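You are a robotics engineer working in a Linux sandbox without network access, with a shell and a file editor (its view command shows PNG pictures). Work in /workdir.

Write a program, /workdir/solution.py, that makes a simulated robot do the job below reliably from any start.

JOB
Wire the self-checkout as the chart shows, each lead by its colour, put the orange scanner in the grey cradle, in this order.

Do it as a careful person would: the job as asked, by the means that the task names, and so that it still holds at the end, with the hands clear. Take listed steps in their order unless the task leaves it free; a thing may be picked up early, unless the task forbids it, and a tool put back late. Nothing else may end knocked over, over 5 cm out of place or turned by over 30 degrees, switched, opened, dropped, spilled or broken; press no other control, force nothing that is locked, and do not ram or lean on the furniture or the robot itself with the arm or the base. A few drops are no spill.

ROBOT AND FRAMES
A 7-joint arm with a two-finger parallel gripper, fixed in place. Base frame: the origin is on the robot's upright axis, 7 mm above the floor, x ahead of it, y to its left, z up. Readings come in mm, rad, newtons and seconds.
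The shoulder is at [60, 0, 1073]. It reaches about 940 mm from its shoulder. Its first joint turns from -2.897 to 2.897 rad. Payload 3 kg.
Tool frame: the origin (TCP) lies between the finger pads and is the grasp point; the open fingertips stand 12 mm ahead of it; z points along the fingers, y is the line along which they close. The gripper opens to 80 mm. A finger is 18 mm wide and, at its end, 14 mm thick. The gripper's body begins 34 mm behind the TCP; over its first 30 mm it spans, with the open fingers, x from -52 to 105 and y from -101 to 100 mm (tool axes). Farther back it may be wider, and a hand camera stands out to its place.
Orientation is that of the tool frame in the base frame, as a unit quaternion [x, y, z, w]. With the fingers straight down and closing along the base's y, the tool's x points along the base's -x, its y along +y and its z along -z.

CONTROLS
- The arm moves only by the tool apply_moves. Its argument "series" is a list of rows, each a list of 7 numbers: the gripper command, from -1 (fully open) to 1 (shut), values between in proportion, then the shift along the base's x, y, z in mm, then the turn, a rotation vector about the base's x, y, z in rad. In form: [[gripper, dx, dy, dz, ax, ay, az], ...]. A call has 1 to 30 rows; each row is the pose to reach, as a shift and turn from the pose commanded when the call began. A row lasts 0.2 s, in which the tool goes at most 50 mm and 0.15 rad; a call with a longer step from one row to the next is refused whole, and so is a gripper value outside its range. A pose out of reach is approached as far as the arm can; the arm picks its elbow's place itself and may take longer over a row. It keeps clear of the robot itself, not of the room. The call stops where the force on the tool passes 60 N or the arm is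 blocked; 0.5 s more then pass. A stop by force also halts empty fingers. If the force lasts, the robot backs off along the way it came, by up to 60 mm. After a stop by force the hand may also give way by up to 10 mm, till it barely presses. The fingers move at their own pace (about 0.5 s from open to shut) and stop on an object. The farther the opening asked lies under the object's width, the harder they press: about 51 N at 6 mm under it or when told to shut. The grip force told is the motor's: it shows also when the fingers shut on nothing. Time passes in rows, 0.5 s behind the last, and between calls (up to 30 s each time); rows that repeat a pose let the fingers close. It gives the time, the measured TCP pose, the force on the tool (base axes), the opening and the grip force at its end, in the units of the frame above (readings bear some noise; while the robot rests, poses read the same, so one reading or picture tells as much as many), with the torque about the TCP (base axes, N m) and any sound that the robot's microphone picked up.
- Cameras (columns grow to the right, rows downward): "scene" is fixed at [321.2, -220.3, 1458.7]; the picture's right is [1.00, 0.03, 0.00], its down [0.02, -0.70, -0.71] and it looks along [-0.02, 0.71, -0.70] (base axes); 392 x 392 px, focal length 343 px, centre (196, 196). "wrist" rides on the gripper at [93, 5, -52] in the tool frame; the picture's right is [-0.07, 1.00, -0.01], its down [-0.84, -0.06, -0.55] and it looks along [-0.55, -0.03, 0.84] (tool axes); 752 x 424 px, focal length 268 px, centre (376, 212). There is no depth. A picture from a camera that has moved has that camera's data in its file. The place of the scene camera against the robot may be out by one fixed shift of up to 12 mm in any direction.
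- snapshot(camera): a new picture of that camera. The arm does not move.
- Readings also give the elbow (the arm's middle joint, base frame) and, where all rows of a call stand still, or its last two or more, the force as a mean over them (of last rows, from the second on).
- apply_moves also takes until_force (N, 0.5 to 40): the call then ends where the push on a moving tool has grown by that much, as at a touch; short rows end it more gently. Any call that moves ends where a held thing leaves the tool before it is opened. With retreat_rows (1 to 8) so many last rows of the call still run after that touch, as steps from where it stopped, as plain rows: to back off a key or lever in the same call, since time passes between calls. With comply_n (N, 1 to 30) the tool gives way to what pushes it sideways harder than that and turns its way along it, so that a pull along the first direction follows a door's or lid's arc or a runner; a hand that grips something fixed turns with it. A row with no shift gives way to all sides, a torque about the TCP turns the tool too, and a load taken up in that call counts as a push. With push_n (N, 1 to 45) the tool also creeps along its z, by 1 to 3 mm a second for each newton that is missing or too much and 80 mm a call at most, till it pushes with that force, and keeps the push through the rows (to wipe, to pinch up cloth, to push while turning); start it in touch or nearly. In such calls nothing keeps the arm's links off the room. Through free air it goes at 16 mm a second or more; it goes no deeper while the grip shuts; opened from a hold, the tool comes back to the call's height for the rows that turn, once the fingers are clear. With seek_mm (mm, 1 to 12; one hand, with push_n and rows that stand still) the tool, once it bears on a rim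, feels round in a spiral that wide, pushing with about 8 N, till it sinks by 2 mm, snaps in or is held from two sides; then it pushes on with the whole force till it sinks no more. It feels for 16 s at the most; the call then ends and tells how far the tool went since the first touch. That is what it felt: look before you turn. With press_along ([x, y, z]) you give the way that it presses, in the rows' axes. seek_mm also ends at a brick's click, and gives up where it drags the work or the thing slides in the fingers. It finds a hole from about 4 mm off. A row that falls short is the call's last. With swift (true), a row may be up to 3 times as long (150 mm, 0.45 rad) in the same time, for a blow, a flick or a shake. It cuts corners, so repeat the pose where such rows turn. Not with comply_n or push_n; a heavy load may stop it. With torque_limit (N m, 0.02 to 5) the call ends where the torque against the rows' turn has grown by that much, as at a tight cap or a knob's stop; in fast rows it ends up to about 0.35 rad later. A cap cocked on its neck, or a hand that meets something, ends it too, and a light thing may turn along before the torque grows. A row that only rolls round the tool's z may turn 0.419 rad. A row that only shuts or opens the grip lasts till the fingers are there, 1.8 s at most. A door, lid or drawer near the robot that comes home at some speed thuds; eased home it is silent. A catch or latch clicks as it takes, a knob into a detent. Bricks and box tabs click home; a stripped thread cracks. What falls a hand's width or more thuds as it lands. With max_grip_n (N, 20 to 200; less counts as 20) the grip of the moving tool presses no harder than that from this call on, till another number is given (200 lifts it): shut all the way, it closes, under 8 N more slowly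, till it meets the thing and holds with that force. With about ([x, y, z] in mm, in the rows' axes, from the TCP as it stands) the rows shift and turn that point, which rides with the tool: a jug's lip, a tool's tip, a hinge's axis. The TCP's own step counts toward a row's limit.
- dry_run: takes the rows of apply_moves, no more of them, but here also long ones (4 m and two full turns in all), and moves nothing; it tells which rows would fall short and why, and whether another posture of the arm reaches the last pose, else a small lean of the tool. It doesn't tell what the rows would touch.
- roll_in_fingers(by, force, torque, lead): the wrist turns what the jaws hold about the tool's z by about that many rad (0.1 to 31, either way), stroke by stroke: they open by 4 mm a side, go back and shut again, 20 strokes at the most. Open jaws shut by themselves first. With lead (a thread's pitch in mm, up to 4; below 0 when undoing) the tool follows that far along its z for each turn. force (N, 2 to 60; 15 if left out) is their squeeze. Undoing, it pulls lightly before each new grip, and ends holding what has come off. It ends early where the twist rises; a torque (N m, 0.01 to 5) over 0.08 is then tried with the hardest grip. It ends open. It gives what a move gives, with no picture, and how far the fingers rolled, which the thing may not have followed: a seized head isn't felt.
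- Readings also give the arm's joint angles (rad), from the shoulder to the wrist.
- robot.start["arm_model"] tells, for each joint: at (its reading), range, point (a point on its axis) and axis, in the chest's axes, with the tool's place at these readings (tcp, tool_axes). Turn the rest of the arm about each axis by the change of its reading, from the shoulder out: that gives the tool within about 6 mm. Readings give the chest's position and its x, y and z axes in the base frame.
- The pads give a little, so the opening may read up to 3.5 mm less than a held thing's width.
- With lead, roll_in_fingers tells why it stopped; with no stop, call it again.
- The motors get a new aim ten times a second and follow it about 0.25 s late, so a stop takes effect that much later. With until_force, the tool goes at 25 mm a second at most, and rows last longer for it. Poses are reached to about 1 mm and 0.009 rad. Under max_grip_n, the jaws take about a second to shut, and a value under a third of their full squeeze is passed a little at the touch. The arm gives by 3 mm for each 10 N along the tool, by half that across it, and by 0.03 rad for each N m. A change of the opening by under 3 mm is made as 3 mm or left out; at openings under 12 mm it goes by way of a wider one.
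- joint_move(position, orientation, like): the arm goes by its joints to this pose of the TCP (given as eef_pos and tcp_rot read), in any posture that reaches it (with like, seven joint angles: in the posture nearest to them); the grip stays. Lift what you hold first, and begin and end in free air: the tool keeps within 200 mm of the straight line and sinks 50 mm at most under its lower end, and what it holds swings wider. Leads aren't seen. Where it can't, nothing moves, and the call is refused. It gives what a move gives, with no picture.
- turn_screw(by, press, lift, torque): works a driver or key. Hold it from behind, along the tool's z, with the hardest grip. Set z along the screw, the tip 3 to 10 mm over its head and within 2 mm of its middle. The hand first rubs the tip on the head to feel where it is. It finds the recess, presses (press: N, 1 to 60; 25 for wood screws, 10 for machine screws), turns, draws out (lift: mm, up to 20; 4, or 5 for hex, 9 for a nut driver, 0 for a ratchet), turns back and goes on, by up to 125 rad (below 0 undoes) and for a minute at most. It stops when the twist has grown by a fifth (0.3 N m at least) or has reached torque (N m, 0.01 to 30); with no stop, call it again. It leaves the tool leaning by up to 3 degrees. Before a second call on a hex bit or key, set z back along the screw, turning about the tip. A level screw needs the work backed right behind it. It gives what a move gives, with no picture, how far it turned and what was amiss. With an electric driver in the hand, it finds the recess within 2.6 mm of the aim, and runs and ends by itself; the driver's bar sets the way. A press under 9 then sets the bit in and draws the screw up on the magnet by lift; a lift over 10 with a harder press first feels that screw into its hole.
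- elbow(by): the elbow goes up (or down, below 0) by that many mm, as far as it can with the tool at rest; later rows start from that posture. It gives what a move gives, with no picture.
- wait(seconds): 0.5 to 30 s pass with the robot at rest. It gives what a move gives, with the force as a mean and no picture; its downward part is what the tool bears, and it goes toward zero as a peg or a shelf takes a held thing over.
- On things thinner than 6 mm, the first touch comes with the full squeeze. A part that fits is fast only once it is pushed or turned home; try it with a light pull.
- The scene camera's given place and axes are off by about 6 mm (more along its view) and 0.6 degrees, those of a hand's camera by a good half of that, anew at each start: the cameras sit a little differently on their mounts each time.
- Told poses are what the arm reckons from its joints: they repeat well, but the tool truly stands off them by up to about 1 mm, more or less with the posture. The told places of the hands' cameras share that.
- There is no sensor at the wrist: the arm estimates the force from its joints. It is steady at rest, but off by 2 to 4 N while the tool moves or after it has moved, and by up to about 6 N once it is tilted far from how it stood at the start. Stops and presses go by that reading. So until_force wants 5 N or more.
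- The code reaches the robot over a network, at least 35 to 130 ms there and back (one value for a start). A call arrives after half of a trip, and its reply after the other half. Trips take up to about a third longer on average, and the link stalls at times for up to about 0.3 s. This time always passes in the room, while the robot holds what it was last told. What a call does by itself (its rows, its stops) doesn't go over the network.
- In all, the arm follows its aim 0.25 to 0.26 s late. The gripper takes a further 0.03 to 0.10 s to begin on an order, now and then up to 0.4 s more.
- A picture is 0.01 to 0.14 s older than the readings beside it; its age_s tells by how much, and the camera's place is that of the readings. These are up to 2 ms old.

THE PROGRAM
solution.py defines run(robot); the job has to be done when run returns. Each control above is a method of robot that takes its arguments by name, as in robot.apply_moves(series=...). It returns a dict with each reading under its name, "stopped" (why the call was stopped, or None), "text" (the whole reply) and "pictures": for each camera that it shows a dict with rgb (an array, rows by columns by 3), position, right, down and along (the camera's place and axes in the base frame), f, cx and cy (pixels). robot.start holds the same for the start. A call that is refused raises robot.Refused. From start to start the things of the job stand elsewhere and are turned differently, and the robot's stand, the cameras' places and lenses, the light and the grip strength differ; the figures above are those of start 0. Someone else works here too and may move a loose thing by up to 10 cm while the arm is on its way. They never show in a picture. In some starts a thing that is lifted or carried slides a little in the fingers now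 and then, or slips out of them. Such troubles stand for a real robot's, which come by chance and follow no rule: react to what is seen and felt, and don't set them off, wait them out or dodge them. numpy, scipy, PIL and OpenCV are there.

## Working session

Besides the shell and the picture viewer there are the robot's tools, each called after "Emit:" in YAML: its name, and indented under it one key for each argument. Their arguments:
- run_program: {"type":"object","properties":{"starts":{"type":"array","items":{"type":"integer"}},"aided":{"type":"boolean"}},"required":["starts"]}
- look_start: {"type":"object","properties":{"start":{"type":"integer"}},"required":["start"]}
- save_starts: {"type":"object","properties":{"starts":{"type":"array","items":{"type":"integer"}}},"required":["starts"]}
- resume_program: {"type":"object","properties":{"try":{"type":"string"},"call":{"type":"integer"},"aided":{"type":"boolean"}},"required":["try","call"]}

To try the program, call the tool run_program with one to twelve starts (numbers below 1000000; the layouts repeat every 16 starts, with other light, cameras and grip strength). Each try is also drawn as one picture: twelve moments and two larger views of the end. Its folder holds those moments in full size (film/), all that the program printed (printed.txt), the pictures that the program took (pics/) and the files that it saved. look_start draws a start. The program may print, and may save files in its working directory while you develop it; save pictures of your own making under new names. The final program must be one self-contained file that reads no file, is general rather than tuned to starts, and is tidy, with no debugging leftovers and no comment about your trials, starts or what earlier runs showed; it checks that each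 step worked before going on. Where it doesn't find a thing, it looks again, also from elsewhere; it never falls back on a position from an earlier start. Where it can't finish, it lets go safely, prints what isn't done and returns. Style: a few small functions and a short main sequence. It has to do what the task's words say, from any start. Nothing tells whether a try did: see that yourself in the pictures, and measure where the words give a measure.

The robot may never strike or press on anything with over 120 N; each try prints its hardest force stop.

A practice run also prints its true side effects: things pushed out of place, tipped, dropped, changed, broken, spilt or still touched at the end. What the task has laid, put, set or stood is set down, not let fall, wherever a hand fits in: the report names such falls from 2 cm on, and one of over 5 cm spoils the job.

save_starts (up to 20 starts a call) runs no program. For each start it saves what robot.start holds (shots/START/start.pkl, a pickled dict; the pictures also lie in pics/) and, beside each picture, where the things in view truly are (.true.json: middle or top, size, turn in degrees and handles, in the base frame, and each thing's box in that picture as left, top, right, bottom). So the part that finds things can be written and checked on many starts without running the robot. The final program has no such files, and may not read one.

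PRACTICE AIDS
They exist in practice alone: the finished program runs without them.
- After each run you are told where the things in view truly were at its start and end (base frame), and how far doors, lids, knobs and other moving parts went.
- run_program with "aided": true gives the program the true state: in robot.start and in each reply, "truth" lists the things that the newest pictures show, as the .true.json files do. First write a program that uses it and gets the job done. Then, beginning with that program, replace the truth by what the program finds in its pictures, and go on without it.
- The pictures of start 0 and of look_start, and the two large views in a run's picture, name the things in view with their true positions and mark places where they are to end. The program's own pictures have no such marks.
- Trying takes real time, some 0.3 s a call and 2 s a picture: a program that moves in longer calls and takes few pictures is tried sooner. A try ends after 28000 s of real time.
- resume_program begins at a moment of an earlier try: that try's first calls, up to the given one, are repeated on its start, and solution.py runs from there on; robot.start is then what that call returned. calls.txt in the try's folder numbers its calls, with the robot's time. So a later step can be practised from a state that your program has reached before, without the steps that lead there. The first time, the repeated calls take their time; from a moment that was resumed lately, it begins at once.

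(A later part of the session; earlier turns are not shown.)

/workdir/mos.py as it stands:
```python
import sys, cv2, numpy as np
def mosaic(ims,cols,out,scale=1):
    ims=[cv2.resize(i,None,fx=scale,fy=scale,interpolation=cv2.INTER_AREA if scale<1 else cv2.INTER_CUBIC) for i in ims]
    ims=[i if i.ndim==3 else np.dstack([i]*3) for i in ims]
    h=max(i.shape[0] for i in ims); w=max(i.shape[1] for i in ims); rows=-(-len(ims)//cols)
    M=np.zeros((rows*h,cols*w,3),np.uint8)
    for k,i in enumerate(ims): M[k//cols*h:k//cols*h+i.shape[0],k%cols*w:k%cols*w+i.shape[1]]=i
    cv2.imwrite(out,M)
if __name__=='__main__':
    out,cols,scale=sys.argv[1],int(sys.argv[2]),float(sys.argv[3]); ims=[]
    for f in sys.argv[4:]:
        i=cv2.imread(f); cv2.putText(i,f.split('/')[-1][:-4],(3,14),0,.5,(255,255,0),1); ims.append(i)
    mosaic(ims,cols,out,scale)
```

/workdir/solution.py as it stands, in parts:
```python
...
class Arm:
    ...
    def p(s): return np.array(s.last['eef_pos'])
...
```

View /workdir/v/wrists0.png

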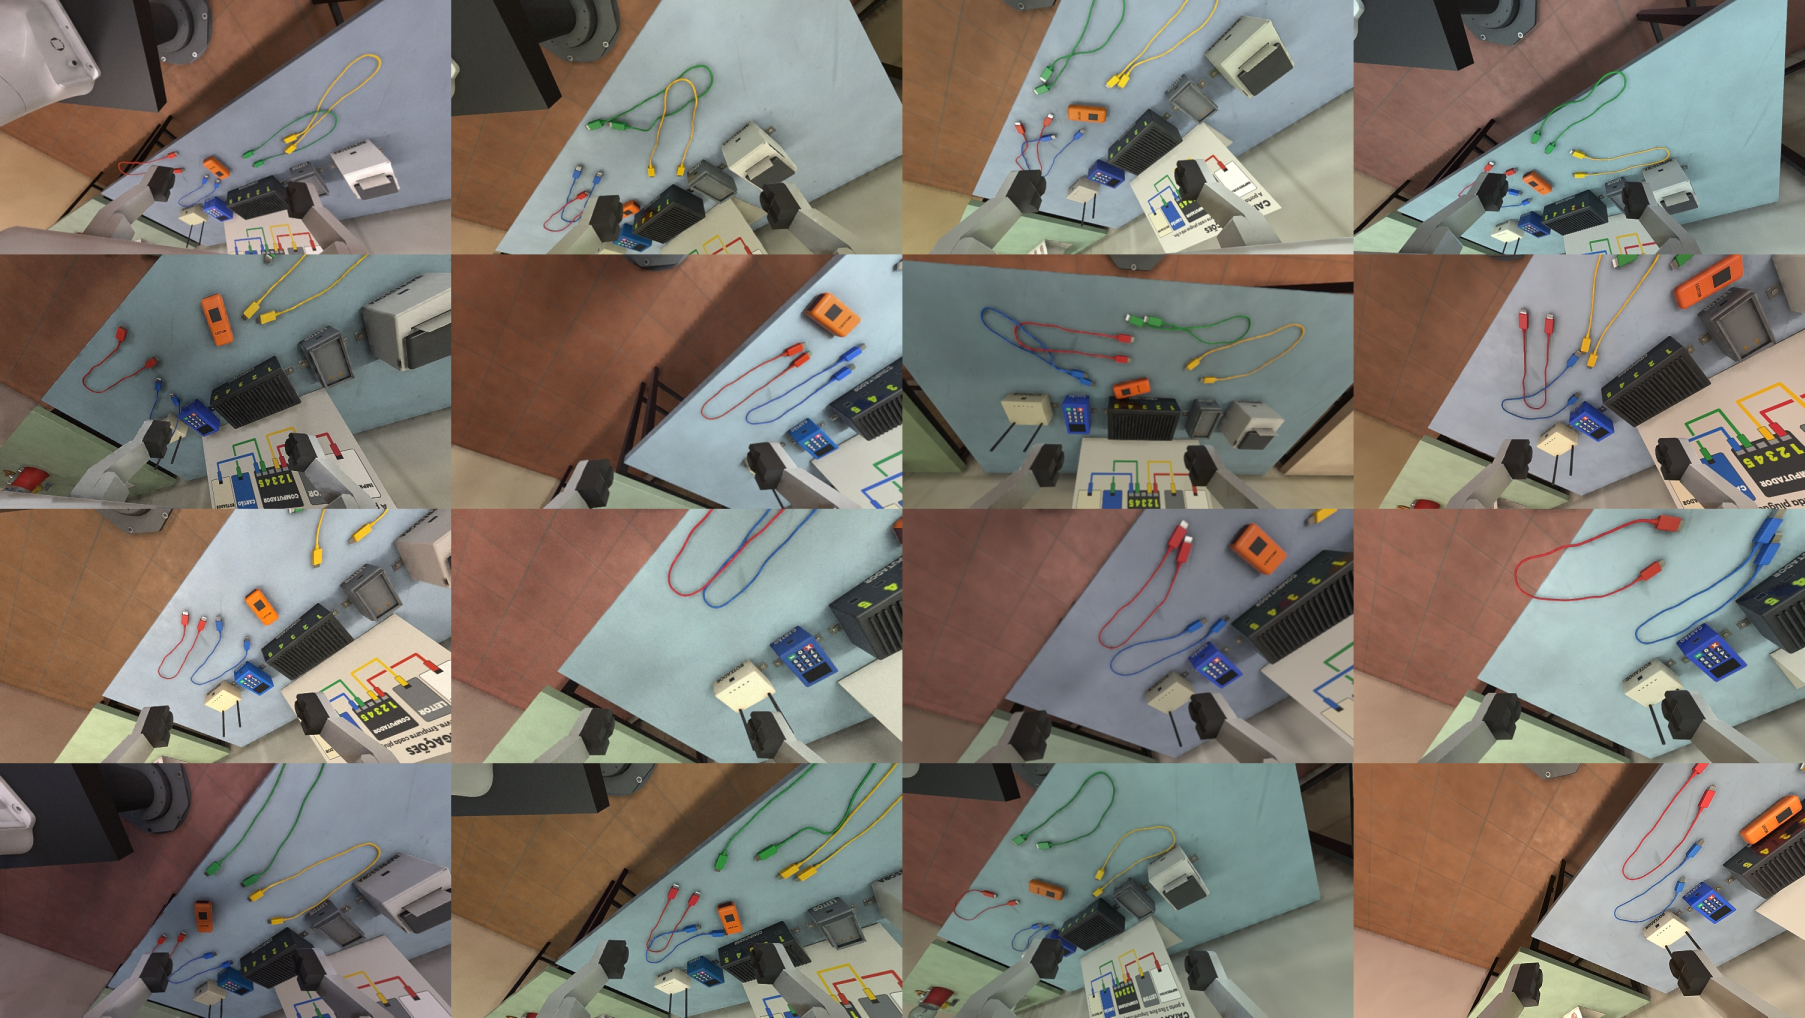

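```bash
cd /workdir; cat > dev.py <<'EOF'
import json, glob, cv2, numpy as np
from mos import mosaic
def load(path):
    d=json.load(open(path[:-4]+'.json')); d={k:(np.array(v) if isinstance(v,list) else v) for k,v in d.items()}
    d['rgb']=cv2.imread(path)[...,::-1].copy(); d['path']=path; return d
def loadall(run,cam='wrist'): return [load(p) for p in sorted(glob.glob(f'{run}/pics/*_{cam}.png'),key=lambda p:int(p.split('/')[-1].split('_')[0]))]
def Rm(c): return np.column_stack([c['right'],c['down'],c['along']])
def proj(c,P):
    q=(P-c['position'])@Rm(c); return q[...,:2]/q[...,2:]*c['f']+[c['cx']-.5,c['cy']-.5]
def rect(c,o,a,b,ar,br,res):
    A,B=np.meshgrid(np.arange(*ar,res),np.arange(*br,res)); uv=proj(c,o+A[...,None]*a+B[...,None]*b).astype(np.float32)
    return cv2.remap(c['rgb'],uv[...,0],uv[...,1],cv2.INTER_CUBIC)
EOF
cat > t1.py <<'EOF'
from dev import *
from scipy.optimize import least_squares
from scipy.spatial.transform import Rotation as Rot
np.set_printoptions(precision=2,suppress=True)
P={int(c['path'].split('/')[-1][:3]):c for c in loadall('runs/003_start11')}
obs=[(2,0,388,229),(2,1,265,228.5),(4,0,401.5,280),(4,1,149.5,278),(7,0,635,284),(7,1,375.5,282),(7,2,164,282),(7,3,95,281),(7,4,25,281),
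(9,1,552,282),(9,2,338,281),(9,3,268,281),(9,4,198,281),(9,5,129,280),(9,6,60,280),(11,1,680,283),(11,2,464,282),(11,3,394,281),(11,4,323,281),(11,5,253,280),(11,6,183,280),
(13,2,588,283),(13,3,517,282),(13,4,445,282),(13,5,374,281),(13,6,303,281),(13,7,93,280),(15,7,287,283),(15,8,35,282),(15,6,499,285),(18,8,261,281),(18,7,517,282)]
yaw=np.radians(48); n=np.array([np.cos(yaw),np.sin(yaw),0]); u=np.array([n[1],-n[0],0]); Z=np.array([0,0,1.]); o=np.array([252,684,750.])-62*n
X0=np.array([o+x*u+30*Z for x in (-130,0,100,135,170,205,240,350,480)])
def cam(c,h):
    R=Rm(c); R2=R@Rot.from_rotvec(h[:3]).as_matrix(); return dict(c,position=c['position']+R@h[3:],right=R2[:,0],down=R2[:,1],along=R2[:,2])
def res(x):
    X=x[6:].reshape(-1,3)
    return np.concatenate([proj(cam(P[k],x[:6]),X[j])-[a,b] for k,j,a,b in obs]+[x[:3]/.02,x[3:6]/6])
r=least_squares(res,np.r_[np.zeros(6),X0.ravel()]); print(r.x[:3]*57.3,r.x[3:6],r.fun.std()); X=r.x[6:].reshape(-1,3); print((X-o)@np.array([u,n,Z]).T)
u=X[8]-X[0];u[2]=0;u/=np.linalg.norm(u)
ims=[rect(cam(P[k],r.x[:6]),X[1],u,-Z,(x-150,x+150),(-70,40),.25)[...,::-1] for k,x in ((4,-80),(7,0),(11,180),(13,230),(18,420))]
mosaic(ims,1,'v/a.png',.8)
EOF
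python3 t1.py
```

```text
[-0.21 -0.01  0.06] [-0.06 -0.04  0.17] 0.6054122846440904
[[-141.6    -1.2    33.48]
 [   3.1    -0.97   33.42]
 [ 123.84   -1.34   33.95]
 [ 163.29   -1.69   33.91]
 [ 203.29   -1.72   34.18]
 [ 243.16   -1.27   33.68]
 [ 283.66   -0.5    33.74]
 [ 403.69   -0.77   33.84]
 [ 548.47   -0.81   34.27]]
```

View /workdir/v/a.png

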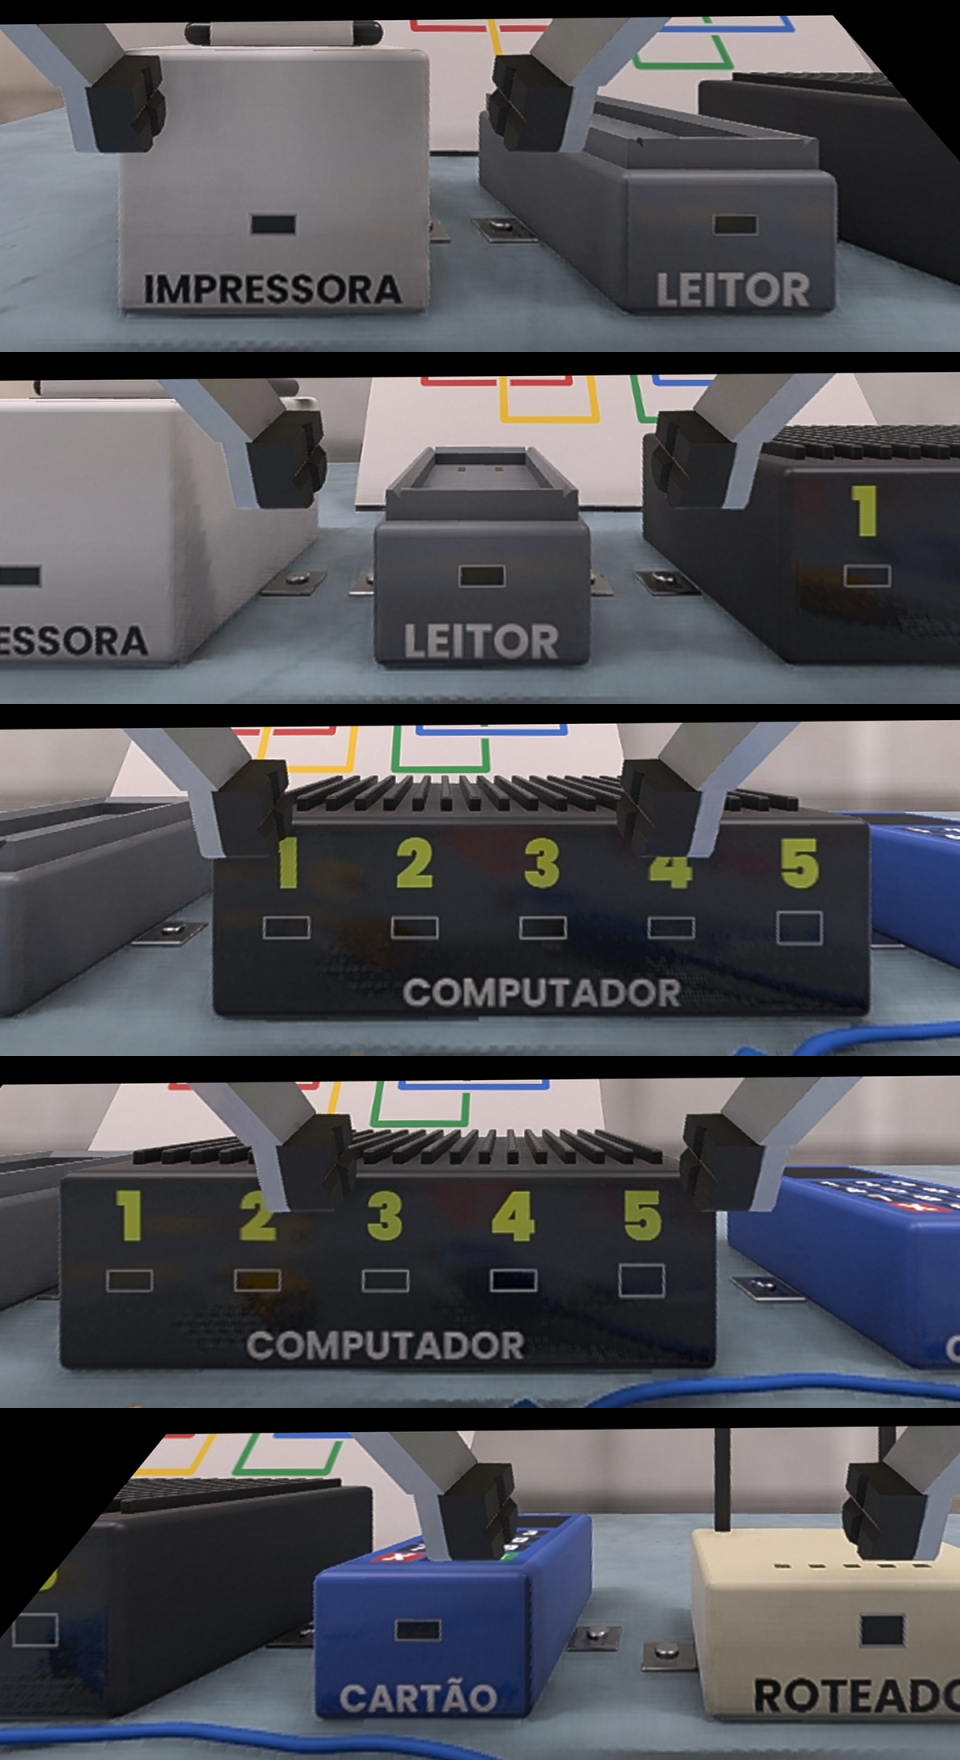

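```bash
cd /workdir; mkdir -p src; cat > src/a_base.py <<'EOF'
"""Wire the self-checkout as its chart shows, then put the scanner in its cradle.

Lengths are in mm, angles in rad. The "bench" frame has its origin on the table
under the computer's middle socket, x along the row of devices to the right,
y into the sockets and z up.
"""
from itertools import combinations

import cv2
import numpy as np
from scipy import ndimage
from scipy.optimize import least_squares
from scipy.spatial.transform import Rotation

X, Y, Z = np.eye(3)
DEG = np.pi / 180


class Trouble(Exception):
    """A step did not work."""


# ---------------------------------------------------------------- poses

def turn(vector):
    return cv2.Rodrigues(np.asarray(vector, float))[0]


def rotvec(matrix):
    return Rotation.from_matrix(matrix).as_rotvec()


def norm(vector):
    return np.linalg.norm(vector, axis=-1)


def heading(vector):
    return np.arctan2(vector[1], vector[0])


def wrap(angle):
    return (angle + np.pi) % (2 * np.pi) - np.pi


class Pose:
    """A rigid placement; calling it carries points into the outer frame."""

    def __init__(self, p=(0, 0, 0), R=np.eye(3)):
        self.p, self.R = np.array(p, float), np.array(R, float)

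    def __call__(self, points):
        return np.asarray(points) @ self.R.T + self.p

    def __matmul__(self, other):
        return Pose(self(other.p), self.R @ other.R)

    def inv(self):
        return Pose(-self.p @ self.R, self.R.T)

    def shifted(self, by):
        return Pose(self.p + by, self.R)


def hand(yaw, tilt=0.0, lean=0.0):
    """Tool axes, fingers down: the camera's side faces yaw and the fingers tilt that way."""
    return turn(yaw * Z) @ turn(lean * X) @ turn(-tilt * Y) @ np.diag([1, -1, -1])


EOF
cat > src/b_arm.py <<'EOF'
# ---------------------------------------------------------------- the arm

class Picture:
    """A picture of the hand camera with the camera's pose."""

    def __init__(self, data, pose):
        self.rgb, self.f, self.pose = data["rgb"], data["f"], pose
        self.centre = np.array([data["cx"], data["cy"]]) - 0.5

    def pixels(self, points, pose=None):
        seen = (pose or self.pose).inv()(points)
        return seen[..., :2] / np.maximum(seen[..., 2:], 1) * self.f + self.centre

    def on_level(self, pixels, z):
        """Where the pixels' rays meet the level plane at height z."""
        flat = (np.asarray(pixels) - self.centre) / self.f
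        rays = np.concatenate([flat, np.ones_like(flat[..., :1])], -1) @ self.pose.R.T
        return self.pose.p + rays * (z - self.pose.p[2]) / rays[..., 2:]

    def sample(self, image, grid, outside=0):
        """The image's values at a 2-D grid of points in space."""
        at = self.pixels(grid).astype(np.float32)
        return cv2.remap(image, at[..., 0], at[..., 1], cv2.INTER_LINEAR, borderValue=outside)


class Arm:
    """The robot, moved and read in a frame of choice (at first its base frame)."""

    def __init__(self, robot):
        self.robot, self.reading = robot, robot.start
        self.model = {key: np.array(value) for key, value in robot.start["arm_model"].items()}
        self.chest = Pose(robot.start["chest position"], np.transpose(robot.start["chest axes"]))
        self.frame, self.camera_fix, self.opening = Pose(), Pose(), 80
        self.mount = self.pose.inv() @ self.told_camera(robot.start["pictures"]["wrist"])

    @property
    def pose(self):
        R = Rotation.from_quat(self.reading["tcp_rot"]).as_matrix()
        return self.frame.inv() @ Pose(self.reading["eef_pos"], R)

    @property
    def force(self):
        return np.array(self.reading["force"]) @ self.frame.R

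    @property
    def width(self):
        return self.reading["grip_width"]

    @property
    def shoulder(self):
        return self.frame.inv()(self.chest(self.model["point"][0]))

    def told_camera(self, data):
        axes = np.column_stack([data["right"], data["down"], data["along"]])
        return self.frame.inv() @ Pose(data["position"], turn(rotvec(axes)))

    def look(self):
        data = self.robot.snapshot(camera="wrist")["pictures"]["wrist"]
        return Picture(data, self.told_camera(data) @ self.camera_fix)

    def aimed(self, target, R, distance):
        """The tool pose with axes R whose camera looks at the target from that far."""
        return Pose(target - R @ self.mount(distance * Z), R)

    def kinematics(self, joints):
        """The tool's pose in the chest's frame, and its Jacobian."""
        link, points, axes = Pose(), [], []
        for angle, point, axis in zip(joints - self.model["at"], self.model["point"], self.model["axis"]):
            points.append(link(point))
            axes.append(link.R @ axis)
            R = turn(angle * axis)
            link = link @ Pose(point - R @ point, R)
        tool = link @ Pose(self.model["tcp"], self.model["tool_axes"].T)
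        return tool, np.vstack([np.cross(axes, tool.p - points).T, np.transpose(axes)])

    def posture(self, pose, margin=0.12):
        """Joint angles for the pose, elbow up and clear of the joints' ends, or None."""
        goal = self.chest.inv() @ self.frame @ pose
        low, high = (self.model["range"] + [margin, -margin]).T
        low[3] = 0.6
        bearing, middle = heading(goal.p - self.model["point"][0]), (low[6] + high[6]) / 2
        roll = middle + wrap(bearing - heading(-goal.R[:, 0]) - middle)
        weight = np.repeat([1, 200], 3)
        ease = np.array([0.3, 0.1, 1, 0.1, 0.5, 0.1, 0.3])

        def misfit(joints):
            tool = self.kinematics(joints)[0]
            return weight * np.r_[tool.p - goal.p, rotvec(tool.R @ goal.R.T)]

        for last in (roll, roll - np.sign(roll - middle) * 2 * np.pi):
            liked = np.clip([bearing, 0.6, 0, 2.1, 0, 0.4, last], low + 0.2, high - 0.2)
            fit = least_squares(
                lambda q: np.r_[misfit(q), ease * (q - liked)], liked,
                lambda q: np.vstack([weight[:, None] * self.kinematics(q)[1], np.diag(ease)]),
                bounds=(low, high), max_nfev=60, ftol=1e-3)
            if norm(misfit(fit.x)) < 0.5:
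                return fit.x
        return None

    def travel(self, pose):
        """Go through free air by the joints, into an easy posture."""
        joints, goal = self.posture(pose), self.frame @ pose
        if joints is None:
            raise Trouble("a pose is out of reach")
        try:
            self.reading = self.robot.joint_move(
                position=goal.p.tolist(), like=joints.tolist(),
                orientation=Rotation.from_matrix(goal.R).as_quat().tolist())
        except self.robot.Refused as refusal:
            raise Trouble(f"a move was refused ({refusal})")

    def move(self, *poses, step=40, rest=0, **options):
        """Go straight from pose to pose, by at most step a row; tells whether it ran to the end."""
        start = last = self.frame @ self.pose
        rows = []
        for pose in poses:
            goal = self.frame @ pose
            shift, swing = goal.p - last.p, rotvec(goal.R @ last.R.T)
            count = int(max(norm(shift) / step, norm(swing) / 0.13)) + 1
            for part in np.arange(1, count + 1) / count:
                rows.append([1 - self.opening / 40, *(last.p + part * shift - start.p),
                             *rotvec(turn(part * swing) @ last.R @ start.R.T)])
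            last = goal
        rows += rows[-1:] * rest
        self.reading = self.robot.apply_moves(series=np.array(rows).tolist(), **options)
        return self.reading["stopped"] is None

    def grip(self, opening, **options):
        self.opening = opening
        self.move(self.pose, **options)


EOF
cat > src/c_survey.py <<'EOF'
# ---------------------------------------------------------------- the row of devices

SOCKETS = ("printer", "reader", "port 1", "port 2", "port 3", "port 4", "port 5", "card terminal", "router")
SOCKET_SPACING = np.array([-345, -200, -80, -40, 0, 40, 80, 200, 345])  # about where to search
SOCKET_HEIGHT, DIGIT_HEIGHT = 28, 48


def plane_grid(origin, across, down, xs, ys):
    return origin + xs[None, :, None] * across + ys[:, None, None] * down


def digit_spots(picture):
    """Pixels of small lime spots on a dark ground."""
    rgb = cv2.GaussianBlur(picture.rgb.astype(np.float32), (0, 0), 1)
    red, green, blue = cv2.split(rgb)
    lime = cv2.morphologyEx(np.minimum(green, 1.4 * red) - blue, cv2.MORPH_TOPHAT, np.ones((21, 21)))
    count, labels, stats, centres = cv2.connectedComponentsWithStats(np.uint8((lime > 16) & (green > 0.9 * red)))
    spots, usual = [], np.median(green)
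    for (x, y, w, h, area), centre in zip(stats[1:], centres[1:]):
        around = green[max(y - 4, 0):y + h + 4, max(x - 4, 0):x + w + 4]
        if 4 <= area < 900 and max(w, h) < 50 and np.percentile(around, 45) < 0.62 * usual:
            spots.append(centre)
    return np.reshape(spots, (-1, 2))


def bench_from_digits(picture):
    """The bench frame, roughly, from the computer's five evenly spaced port numbers; or None."""
    eye = picture.pose.p
    spots = picture.on_level(digit_spots(picture), eye[2] - 1) - eye
    best, least = None, 0.03
    for first, last in combinations(spots, 2):
        span = norm(last - first)
        gaps = norm(np.linspace(first, last, 5)[:, None] - spots) / span
        row, misfit = spots[gaps.argmin(1)], gaps.min(1).max()
        middle = row.mean(0) * np.ptp(SOCKET_SPACING[2:7]) / span
        if misfit < least and 100 < norm(middle) < 900:
            right = (last - first) * np.sign(np.cross(last - first, middle)[2])
            best, least = Pose(eye + middle - DIGIT_HEIGHT * Z, turn(heading(right) * Z)), misfit
    return best


def front_view(arm, x, swing, tilt, distance):
    """A picture of the devices' fronts, from the robot's side."""
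    arm.travel(arm.aimed([x, 0, SOCKET_HEIGHT], hand((swing - 90) * DEG, -tilt * DEG), distance))
    return arm.look()


def find_bench(arm):
    """Look around, first where the scene camera points, till the computer is seen."""
    scene, height = arm.robot.start["pictures"]["scene"], arm.shoulder[2] - 60
    watched = scene["position"] + scene["along"] * (height - 180 - scene["position"][2]) / scene["along"][2]
    for reach in (450, 550, 380):
        for offset in (0, -20, 20, -45, 45, -80, 80):
            bearing = heading(watched - arm.shoulder) + offset * DEG
            place = (arm.shoulder + turn(bearing * Z) @ X * reach) * [1, 1, 0] + height * Z
            try:
                arm.travel(Pose(place, hand(bearing + np.pi, -12 * DEG)))
                arm.frame = bench_from_digits(arm.look()) or Pose()
                if arm.frame.p.any():
                    closer = bench_from_digits(front_view(arm, 0, 0, 15, 270))
                    if closer:
                        arm.frame = arm.frame @ closer
                        return
            except Trouble:
                pass
            arm.frame = Pose()
    raise Trouble("the computer was not found")


def socket_pattern(tall, ground, pitch):
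    """A dark slot with a bright rim on a face of that brightness."""
    x, z = np.meshgrid(np.arange(-10, 10.01, pitch), np.arange(-7.5, 7.51, pitch))
    out = np.maximum(abs(x) - 6.9, abs(z) - (4.9 if tall else 3.1))
    return cv2.GaussianBlur(np.float32(np.interp(out, [-0.5, -0.25, 0.25, 0.5], [0, 1, 1, ground])), (0, 0), 0.6 / pitch)


def spot_socket(picture, index, near, reach):
    """The pixel of the socket that lies about there, or None."""
    pitch = 0.25
    xs, zs = (np.arange(-half, half + 0.01, pitch) for half in (reach + 10, reach / 2 + 7.5))
    pixel = picture.pixels(near)
    if (abs(pixel - picture.centre) > picture.centre - 15).any() or norm(near - picture.pose.p) > 300:
        return None
    grey = np.sqrt(picture.rgb.astype(np.float32).mean(2) + picture.rgb.min(2))
    face = cv2.GaussianBlur(picture.sample(grey, plane_grid(near, X, Z, xs, zs)), (0, 0), 1)
    tall = SOCKETS[index] in ("port 5", "router")
    match = np.max([cv2.matchTemplate(face, socket_pattern(tall, ground, pitch), cv2.TM_CCOEFF_NORMED)
                    for ground in (0, 0.15, 0.4, 1.2)], 0)
    if match.max() < 0.7:
        return None
    row, column = ndimage.center_of_mass(np.maximum(match - match.max() + 0.04, 0))
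    return picture.pixels(near + (column * pitch - reach) * X + (row * pitch - reach / 2) * Z)


def adjust(sightings, expected):
    """Fit the sockets' places and the hand camera's mounting error to all sightings."""
    def unpack(values):
        return Pose(values[:3], turn(values[3:6] / 200)), expected + values[6:].reshape(-1, 3)

    def misfit(values):
        fix, sockets = unpack(values)
        errors = [picture.pixels(sockets[index], picture.pose @ fix) - pixel for picture, index, pixel in sightings]
        return np.r_[np.ravel(errors), 0.04 * values[:6], 0.01 * values[6:]]

    fit = least_squares(misfit, np.zeros(6 + expected.size), loss="soft_l1", f_scale=0.3)
    return *unpack(fit.x), norm(fit.fun[:2 * len(sightings)].reshape(-1, 2))


def survey(arm):
    """Measure all sockets, calibrate the hand camera on them and settle the bench frame."""
    expected = np.array([[x, 0.0, SOCKET_HEIGHT] for x in SOCKET_SPACING])
    views = [(0, 0, -8, 175), (0, 50, 12, 175), (-270, 28, 18, 190), (-270, -22, 18, 190), (-110, 0, 20, 190),
             (0, 0, 27, 170), (0, -50, 12, 175), (270, -28, 18, 190), (270, 22, 18, 190), (110, 0, 20, 190)]
    sightings = []
    for change in (0, 12, -12):
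        for x, swing, tilt, distance in views:
            try:
                picture = front_view(arm, x, swing + change, tilt, distance + abs(change))
            except Trouble as trouble:
                print("view", x, swing, tilt, trouble)  # DEV
                continue
            spots = [spot_socket(picture, index, near, 18) for index, near in enumerate(expected)]
            sightings += [(picture, index, spot) for index, spot in enumerate(spots) if spot is not None]
        errors = adjust(sightings, expected)[2]
        print("sight", [(s[1], round(e, 1)) for s, e in zip(sightings, errors.tolist())])  # DEV
        sightings = [sighting for sighting, error in zip(sightings, errors) if error < 1.5]
        if np.bincount([index for _, index, _ in sightings], minlength=len(SOCKETS)).min() >= 2:
            break
    else:
        raise Trouble("not all sockets were found")
    arm.camera_fix, sockets, _ = adjust(sightings, expected)
    slope = np.polyfit(sockets[:, 0], sockets[:, 1], 1)[0]
    settled = Pose(sockets[2:7].mean(0) - SOCKET_HEIGHT * Z, turn(np.arctan(slope) * Z))
    arm.frame = arm.frame @ settled
    return settled.inv()(sockets)


EOF
cat > src/dev_log.py <<'EOF'
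import time, pickle
np.set_printoptions(precision=2, suppress=True, linewidth=160)
class Logged:
    def __init__(s, robot):
        s.r=robot; s.start=robot.start; s.Refused=robot.Refused; s.n=0; s.truth=robot.start.get('truth'); s.quiet=False
    def __getattr__(s, name):
        def call(**kw):
            t0=time.time()
            try: r=getattr(s.r,name)(**kw)
            except s.r.Refused as e:
                print('   REFUSED',name,e,kw if name!='apply_moves' else ''); raise
            s.n+=1
            if r.get('truth'): s.truth=r['truth']
            if name in('snapshot',): print(f'   #{s.n} snap {kw["camera"]} {r.get("taken")}')
            elif name=='dry_run': print(r['text'])
            else:
                known=('t:','eef_pos','tcp_rot','force:','ft_torque','grip_','joint','elbow','chest')
                extra=[l for l in r['text'].split('\n') if not l.startswith(known)]
                print(f'   #{s.n} {name[:5]} t={r["t"]} ({time.time()-t0:.1f}) p={r["eef_pos"]} F={r["force"]} w={r["grip_width"]}/{r["grip_force"]} q={np.round(r["joint angles"],2).tolist()}',{k:v for k,v in kw.items() if k not in("series","position","orientation","like","press_along")},len(kw.get('series',[])),*extra)
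            return r
        return call
EOF
cat > src/x1.py <<'EOF'
def run(robot):
    robot=Logged(robot); arm=Arm(robot)
    find_bench(arm); print('rough',arm.frame.p,heading(arm.frame.R[:,0])/DEG)
    s=survey(arm); print('FRAME',arm.frame.p,heading(arm.frame.R[:,0])/DEG,'FIX',arm.camera_fix.p,rotvec(arm.camera_fix.R)/DEG); print(s.T)
    c=[t for t in robot.start['truth'] if t['name']=='grey cradle'][0]; print('CRADLE',arm.frame.inv()(c['top']),c['yaw'])
    pickle.dump((arm.frame.p,arm.frame.R,arm.camera_fix.p,arm.camera_fix.R,s,arm.mount.p,arm.mount.R,robot.start['truth']),open('cal.pkl','wb'))
    arm.travel(arm.aimed([0,150,110],hand(-90*DEG,-30*DEG),330)); arm.look()
    arm.grip(30)
    for x in (-180,0,180):
        arm.travel(arm.aimed([x,-200,0],hand(90*DEG,30*DEG),330)); arm.look()
    for t in robot.start['truth']:
        if 'plug' in t['name']:
            c=arm.frame.inv()(t['centre']); y=(t['yaw']+90)*DEG-heading(arm.frame.R[:,0])
            try:
                arm.travel(Pose(c+90*Z,hand(y,20*DEG))); arm.look()
            except Trouble as e: print(t['name'],c,y/DEG,e)
    arm.travel(Pose([-200,40,150],hand(90*DEG,25*DEG))); arm.look()
    g=Pose([0,-100,120],hand(90*DEG,20*DEG)); arm.travel(g); print(arm.pose.p-g.p,rotvec(arm.pose.R@g.R.T)/DEG)
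    for k in range(10):
        if k>=4: g=g.shifted(4*Y)
        arm.move(g); print(arm.pose.p-g.p,rotvec(arm.pose.R@g.R.T)/DEG)
EOF
cat src/a_base.py src/b_arm.py src/c_survey.py src/dev_log.py src/x1.py > solution.py
cat > t2.py <<'EOF'
from solution import *
import dev
for s in list(range(33))+[48,100006,500011]:
    st=pickle.load(open(f'shots/{s}/start.pkl','rb'))
    class R: start=st
    arm=Arm(R); d=st['pictures']['wrist']; p=Picture(d,arm.told_camera(d))
    b=bench_from_digits(p)
    import json
    c=[t for t in json.load(open(f'shots/{s}/pics/000_scene.true.json'))['things'] if t['name']=='grey cradle'][0]
    T=Pose(c['top'],turn(c['yaw']*DEG*Z))@Pose([200,-62,-46])
    scene=st['pictures']['scene']; w=scene["position"] + scene["along"] * (833 - scene["position"][2]) / scene["along"][2]
    t0=time.time(); q=arm.posture(T@Pose([345,-30,37],hand(90*DEG,20*DEG)))
    print(s,len(digit_spots(p)),None if b is None else ((T.inv()@b).p,round(heading((T.inv()@b).R[:,0])/DEG,1)), round((heading(w-arm.shoulder)-heading(T.p-arm.shoulder))/DEG),T.inv()(arm.shoulder),q,round(time.time()-t0,2))
EOF
python3 t2.py
```

```text
0 5 (array([-4.53, -5.26,  2.82]), np.float64(0.6)) 7 [ 105.94 -633.49  340.  ] [ 0.08  0.74  0.26  2.01 -0.12  0.1  -3.53] 0.02
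1 9 (array([ 1.45, -5.04,  3.06]), np.float64(0.0)) 5 [ -53.63 -600.18  334.2 ] [-0.37  0.92  0.55  1.77 -0.53  0.33 -3.53] 0.02
2 8 (array([ 1.69, -6.4 ,  7.12]), np.float64(0.7)) 4 [ -47.61 -637.66  331.9 ] [-0.2   0.97  0.52  1.65 -0.48  0.38 -3.53] 0.02
3 5 (array([-2.93, -3.79,  7.11]), np.float64(-0.1)) 9 [   5.99 -714.6   331.1 ] [-0.11  1.01  0.38  1.47 -0.29  0.42 -3.53] 0.02
4 6 (array([ -2.95, -11.74,  14.83]), np.float64(0.6)) 7 [  72.51 -635.3   333.2 ] [-0.07  0.77  0.31  1.95 -0.19  0.15 -3.53] 0.02
5 6 (array([ 2.08, -1.41,  4.41]), np.float64(-0.9)) -1 [   4.14 -721.97  334.  ] [ 0.    1.04  0.38  1.43 -0.29  0.44 -3.53] 0.02
6 14 (array([-2.28, -1.96,  3.77]), np.float64(0.3)) 5 [  17.99 -565.19  327.1 ] [-1.09  0.73  0.45  2.07 -0.39  0.14 -3.53] 0.02
7 11 (array([-0.77, -9.25,  6.42]), np.float64(-0.4)) -1 [  66.85 -676.7   340.  ] [ 0.07  0.86  0.29  1.77 -0.17  0.23 -3.53] 0.02
8 9 (array([ 6.17, -1.22,  3.92]), np.float64(-0.9)) -1 [ 127.02 -732.15  332.1 ] [ 0.32  0.89  0.15  1.65  0.02  0.29 -3.53] 0.02
9 10 None -5 [  91.94 -610.45  331.  ] [ 0.06  0.7   0.3   2.07 -0.17  0.09 -3.53] 0.02
10 2 None -1 [ 134.62 -702.12  331.2 ] [ 0.33  0.82  0.17  1.79  0.01  0.21 -3.53] 0.02
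11 7 (array([ 2.4 , -5.93,  7.51]), np.float64(0.1)) 10 [ 114.84 -574.9   323.  ] [ 0.07  0.61  0.31  2.23 -0.15  0.02 -3.53] 0.02
12 5 None -1 [  72.51 -684.92  336.1 ] [ 0.15  0.86  0.27  1.76 -0.15  0.24 -3.53] 0.02
13 6 (array([-3.77, -1.3 ,  7.17]), np.float64(0.1)) 2 [ 125.89 -708.89  335.1 ] [ 0.23  0.85  0.17  1.75 -0.    0.23 -3.53] 0.02
14 8 (array([2.02, 0.46, 3.29]), np.float64(0.1)) -10 [ -46.85 -568.43  326.9 ] [-0.47  0.85  0.56  1.9  -0.54  0.28 -3.53] 0.02
15 5 (array([-2.89, -6.9 , -0.16]), np.float64(-0.3)) -4 [  75.55 -660.44  323.2 ] [ 0.14  0.78  0.3   1.87 -0.16  0.21 -3.53] 0.02
16 5 (array([-4.48, -3.84,  7.09]), np.float64(0.9)) 6 [ 105.87 -633.42  339.9 ] [ 0.08  0.74  0.26  2.01 -0.12  0.1  -3.53] 0.02
17 7 None 5 [ -53.84 -600.25  334.  ] [-0.37  0.93  0.55  1.77 -0.53  0.33 -3.53] 0.02
18 9 (array([-5.35, -6.04, -0.25]), np.float64(0.5)) -9 [ -47.47 -637.67  331.9 ] [-0.2   0.97  0.52  1.65 -0.48  0.38 -3.53] 0.02
19 7 None 9 [   6.09 -714.94  331.  ] [-0.11  1.01  0.38  1.47 -0.29  0.42 -3.53] 0.02
20 14 (array([-3.5 , -4.24, -2.97]), np.float64(0.1)) 1 [  72.54 -635.46  333.  ] [-0.07  0.77  0.31  1.95 -0.19  0.16 -3.53] 0.02
21 1 None -3 [   4.27 -722.1   334.  ] [ 0.    1.04  0.38  1.43 -0.29  0.43 -3.53] 0.02
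22 11 (array([ 1.95, -1.8 ,  7.75]), np.float64(0.8)) -2 [  17.88 -565.19  327.1 ] [-1.09  0.73  0.45  2.07 -0.39  0.14 -3.53] 0.02
23 12 (array([-3.54, -6.67,  2.32]), np.float64(-0.4)) 2 [  66.85 -676.7   340.1 ] [ 0.07  0.86  0.29  1.77 -0.17  0.23 -3.53] 0.02
24 8 (array([ 0.4 , -0.88,  4.42]), np.float64(-0.7)) 0 [ 127.22 -731.94  332.  ] [ 0.32  0.89  0.15  1.65  0.02  0.28 -3.53] 0.02
25 7 None -6 [  92.1  -610.47  330.9 ] [ 0.06  0.7   0.3   2.07 -0.17  0.09 -3.53] 0.02
26 6 (array([ 0.12, -0.94,  4.55]), np.float64(0.6)) 6 [ 134.76 -701.98  331.  ] [ 0.33  0.82  0.17  1.79  0.01  0.21 -3.53] 0.02
27 7 None -4 [ 114.93 -574.85  323.  ] [ 0.07  0.61  0.31  2.23 -0.15  0.02 -3.53] 0.01
28 8 (array([ 2.82, -6.37,  4.06]), np.float64(-0.0)) 10 [  72.44 -684.85  335.9 ] [ 0.15  0.86  0.27  1.76 -0.15  0.24 -3.53] 0.01
29 6 None 6 [ 126.21 -709.17  335.  ] [ 0.23  0.85  0.17  1.75 -0.    0.23 -3.53] 0.02
30 8 (array([ 2.39, -4.82,  5.15]), np.float64(-0.2)) 2 [ -46.85 -568.14  327.  ] [-0.47  0.85  0.56  1.9  -0.54  0.28 -3.53] 0.01
31 2 None -1 [  75.47 -660.5   323.  ] [ 0.14  0.78  0.3   1.87 -0.16  0.21 -3.53] 0.02
32 8 None 4 [ 105.88 -633.3   340.1 ] [ 0.08  0.74  0.26  2.01 -0.12  0.1  -3.53] 0.02
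48 7 None 4 [ 105.95 -633.37  339.9 ] [ 0.08  0.74  0.26  2.01 -0.12  0.1  -3.53] 0.02
100006 16 None 3 [  18.09 -565.39  327.  ] [-1.09  0.73  0.45  2.07 -0.39  0.14 -3.53] 0.02
500011 10 None 8 [ 114.93 -574.85  323.  ] [ 0.07  0.61  0.31  2.23 -0.15  0.02 -3.53] 0.02
```

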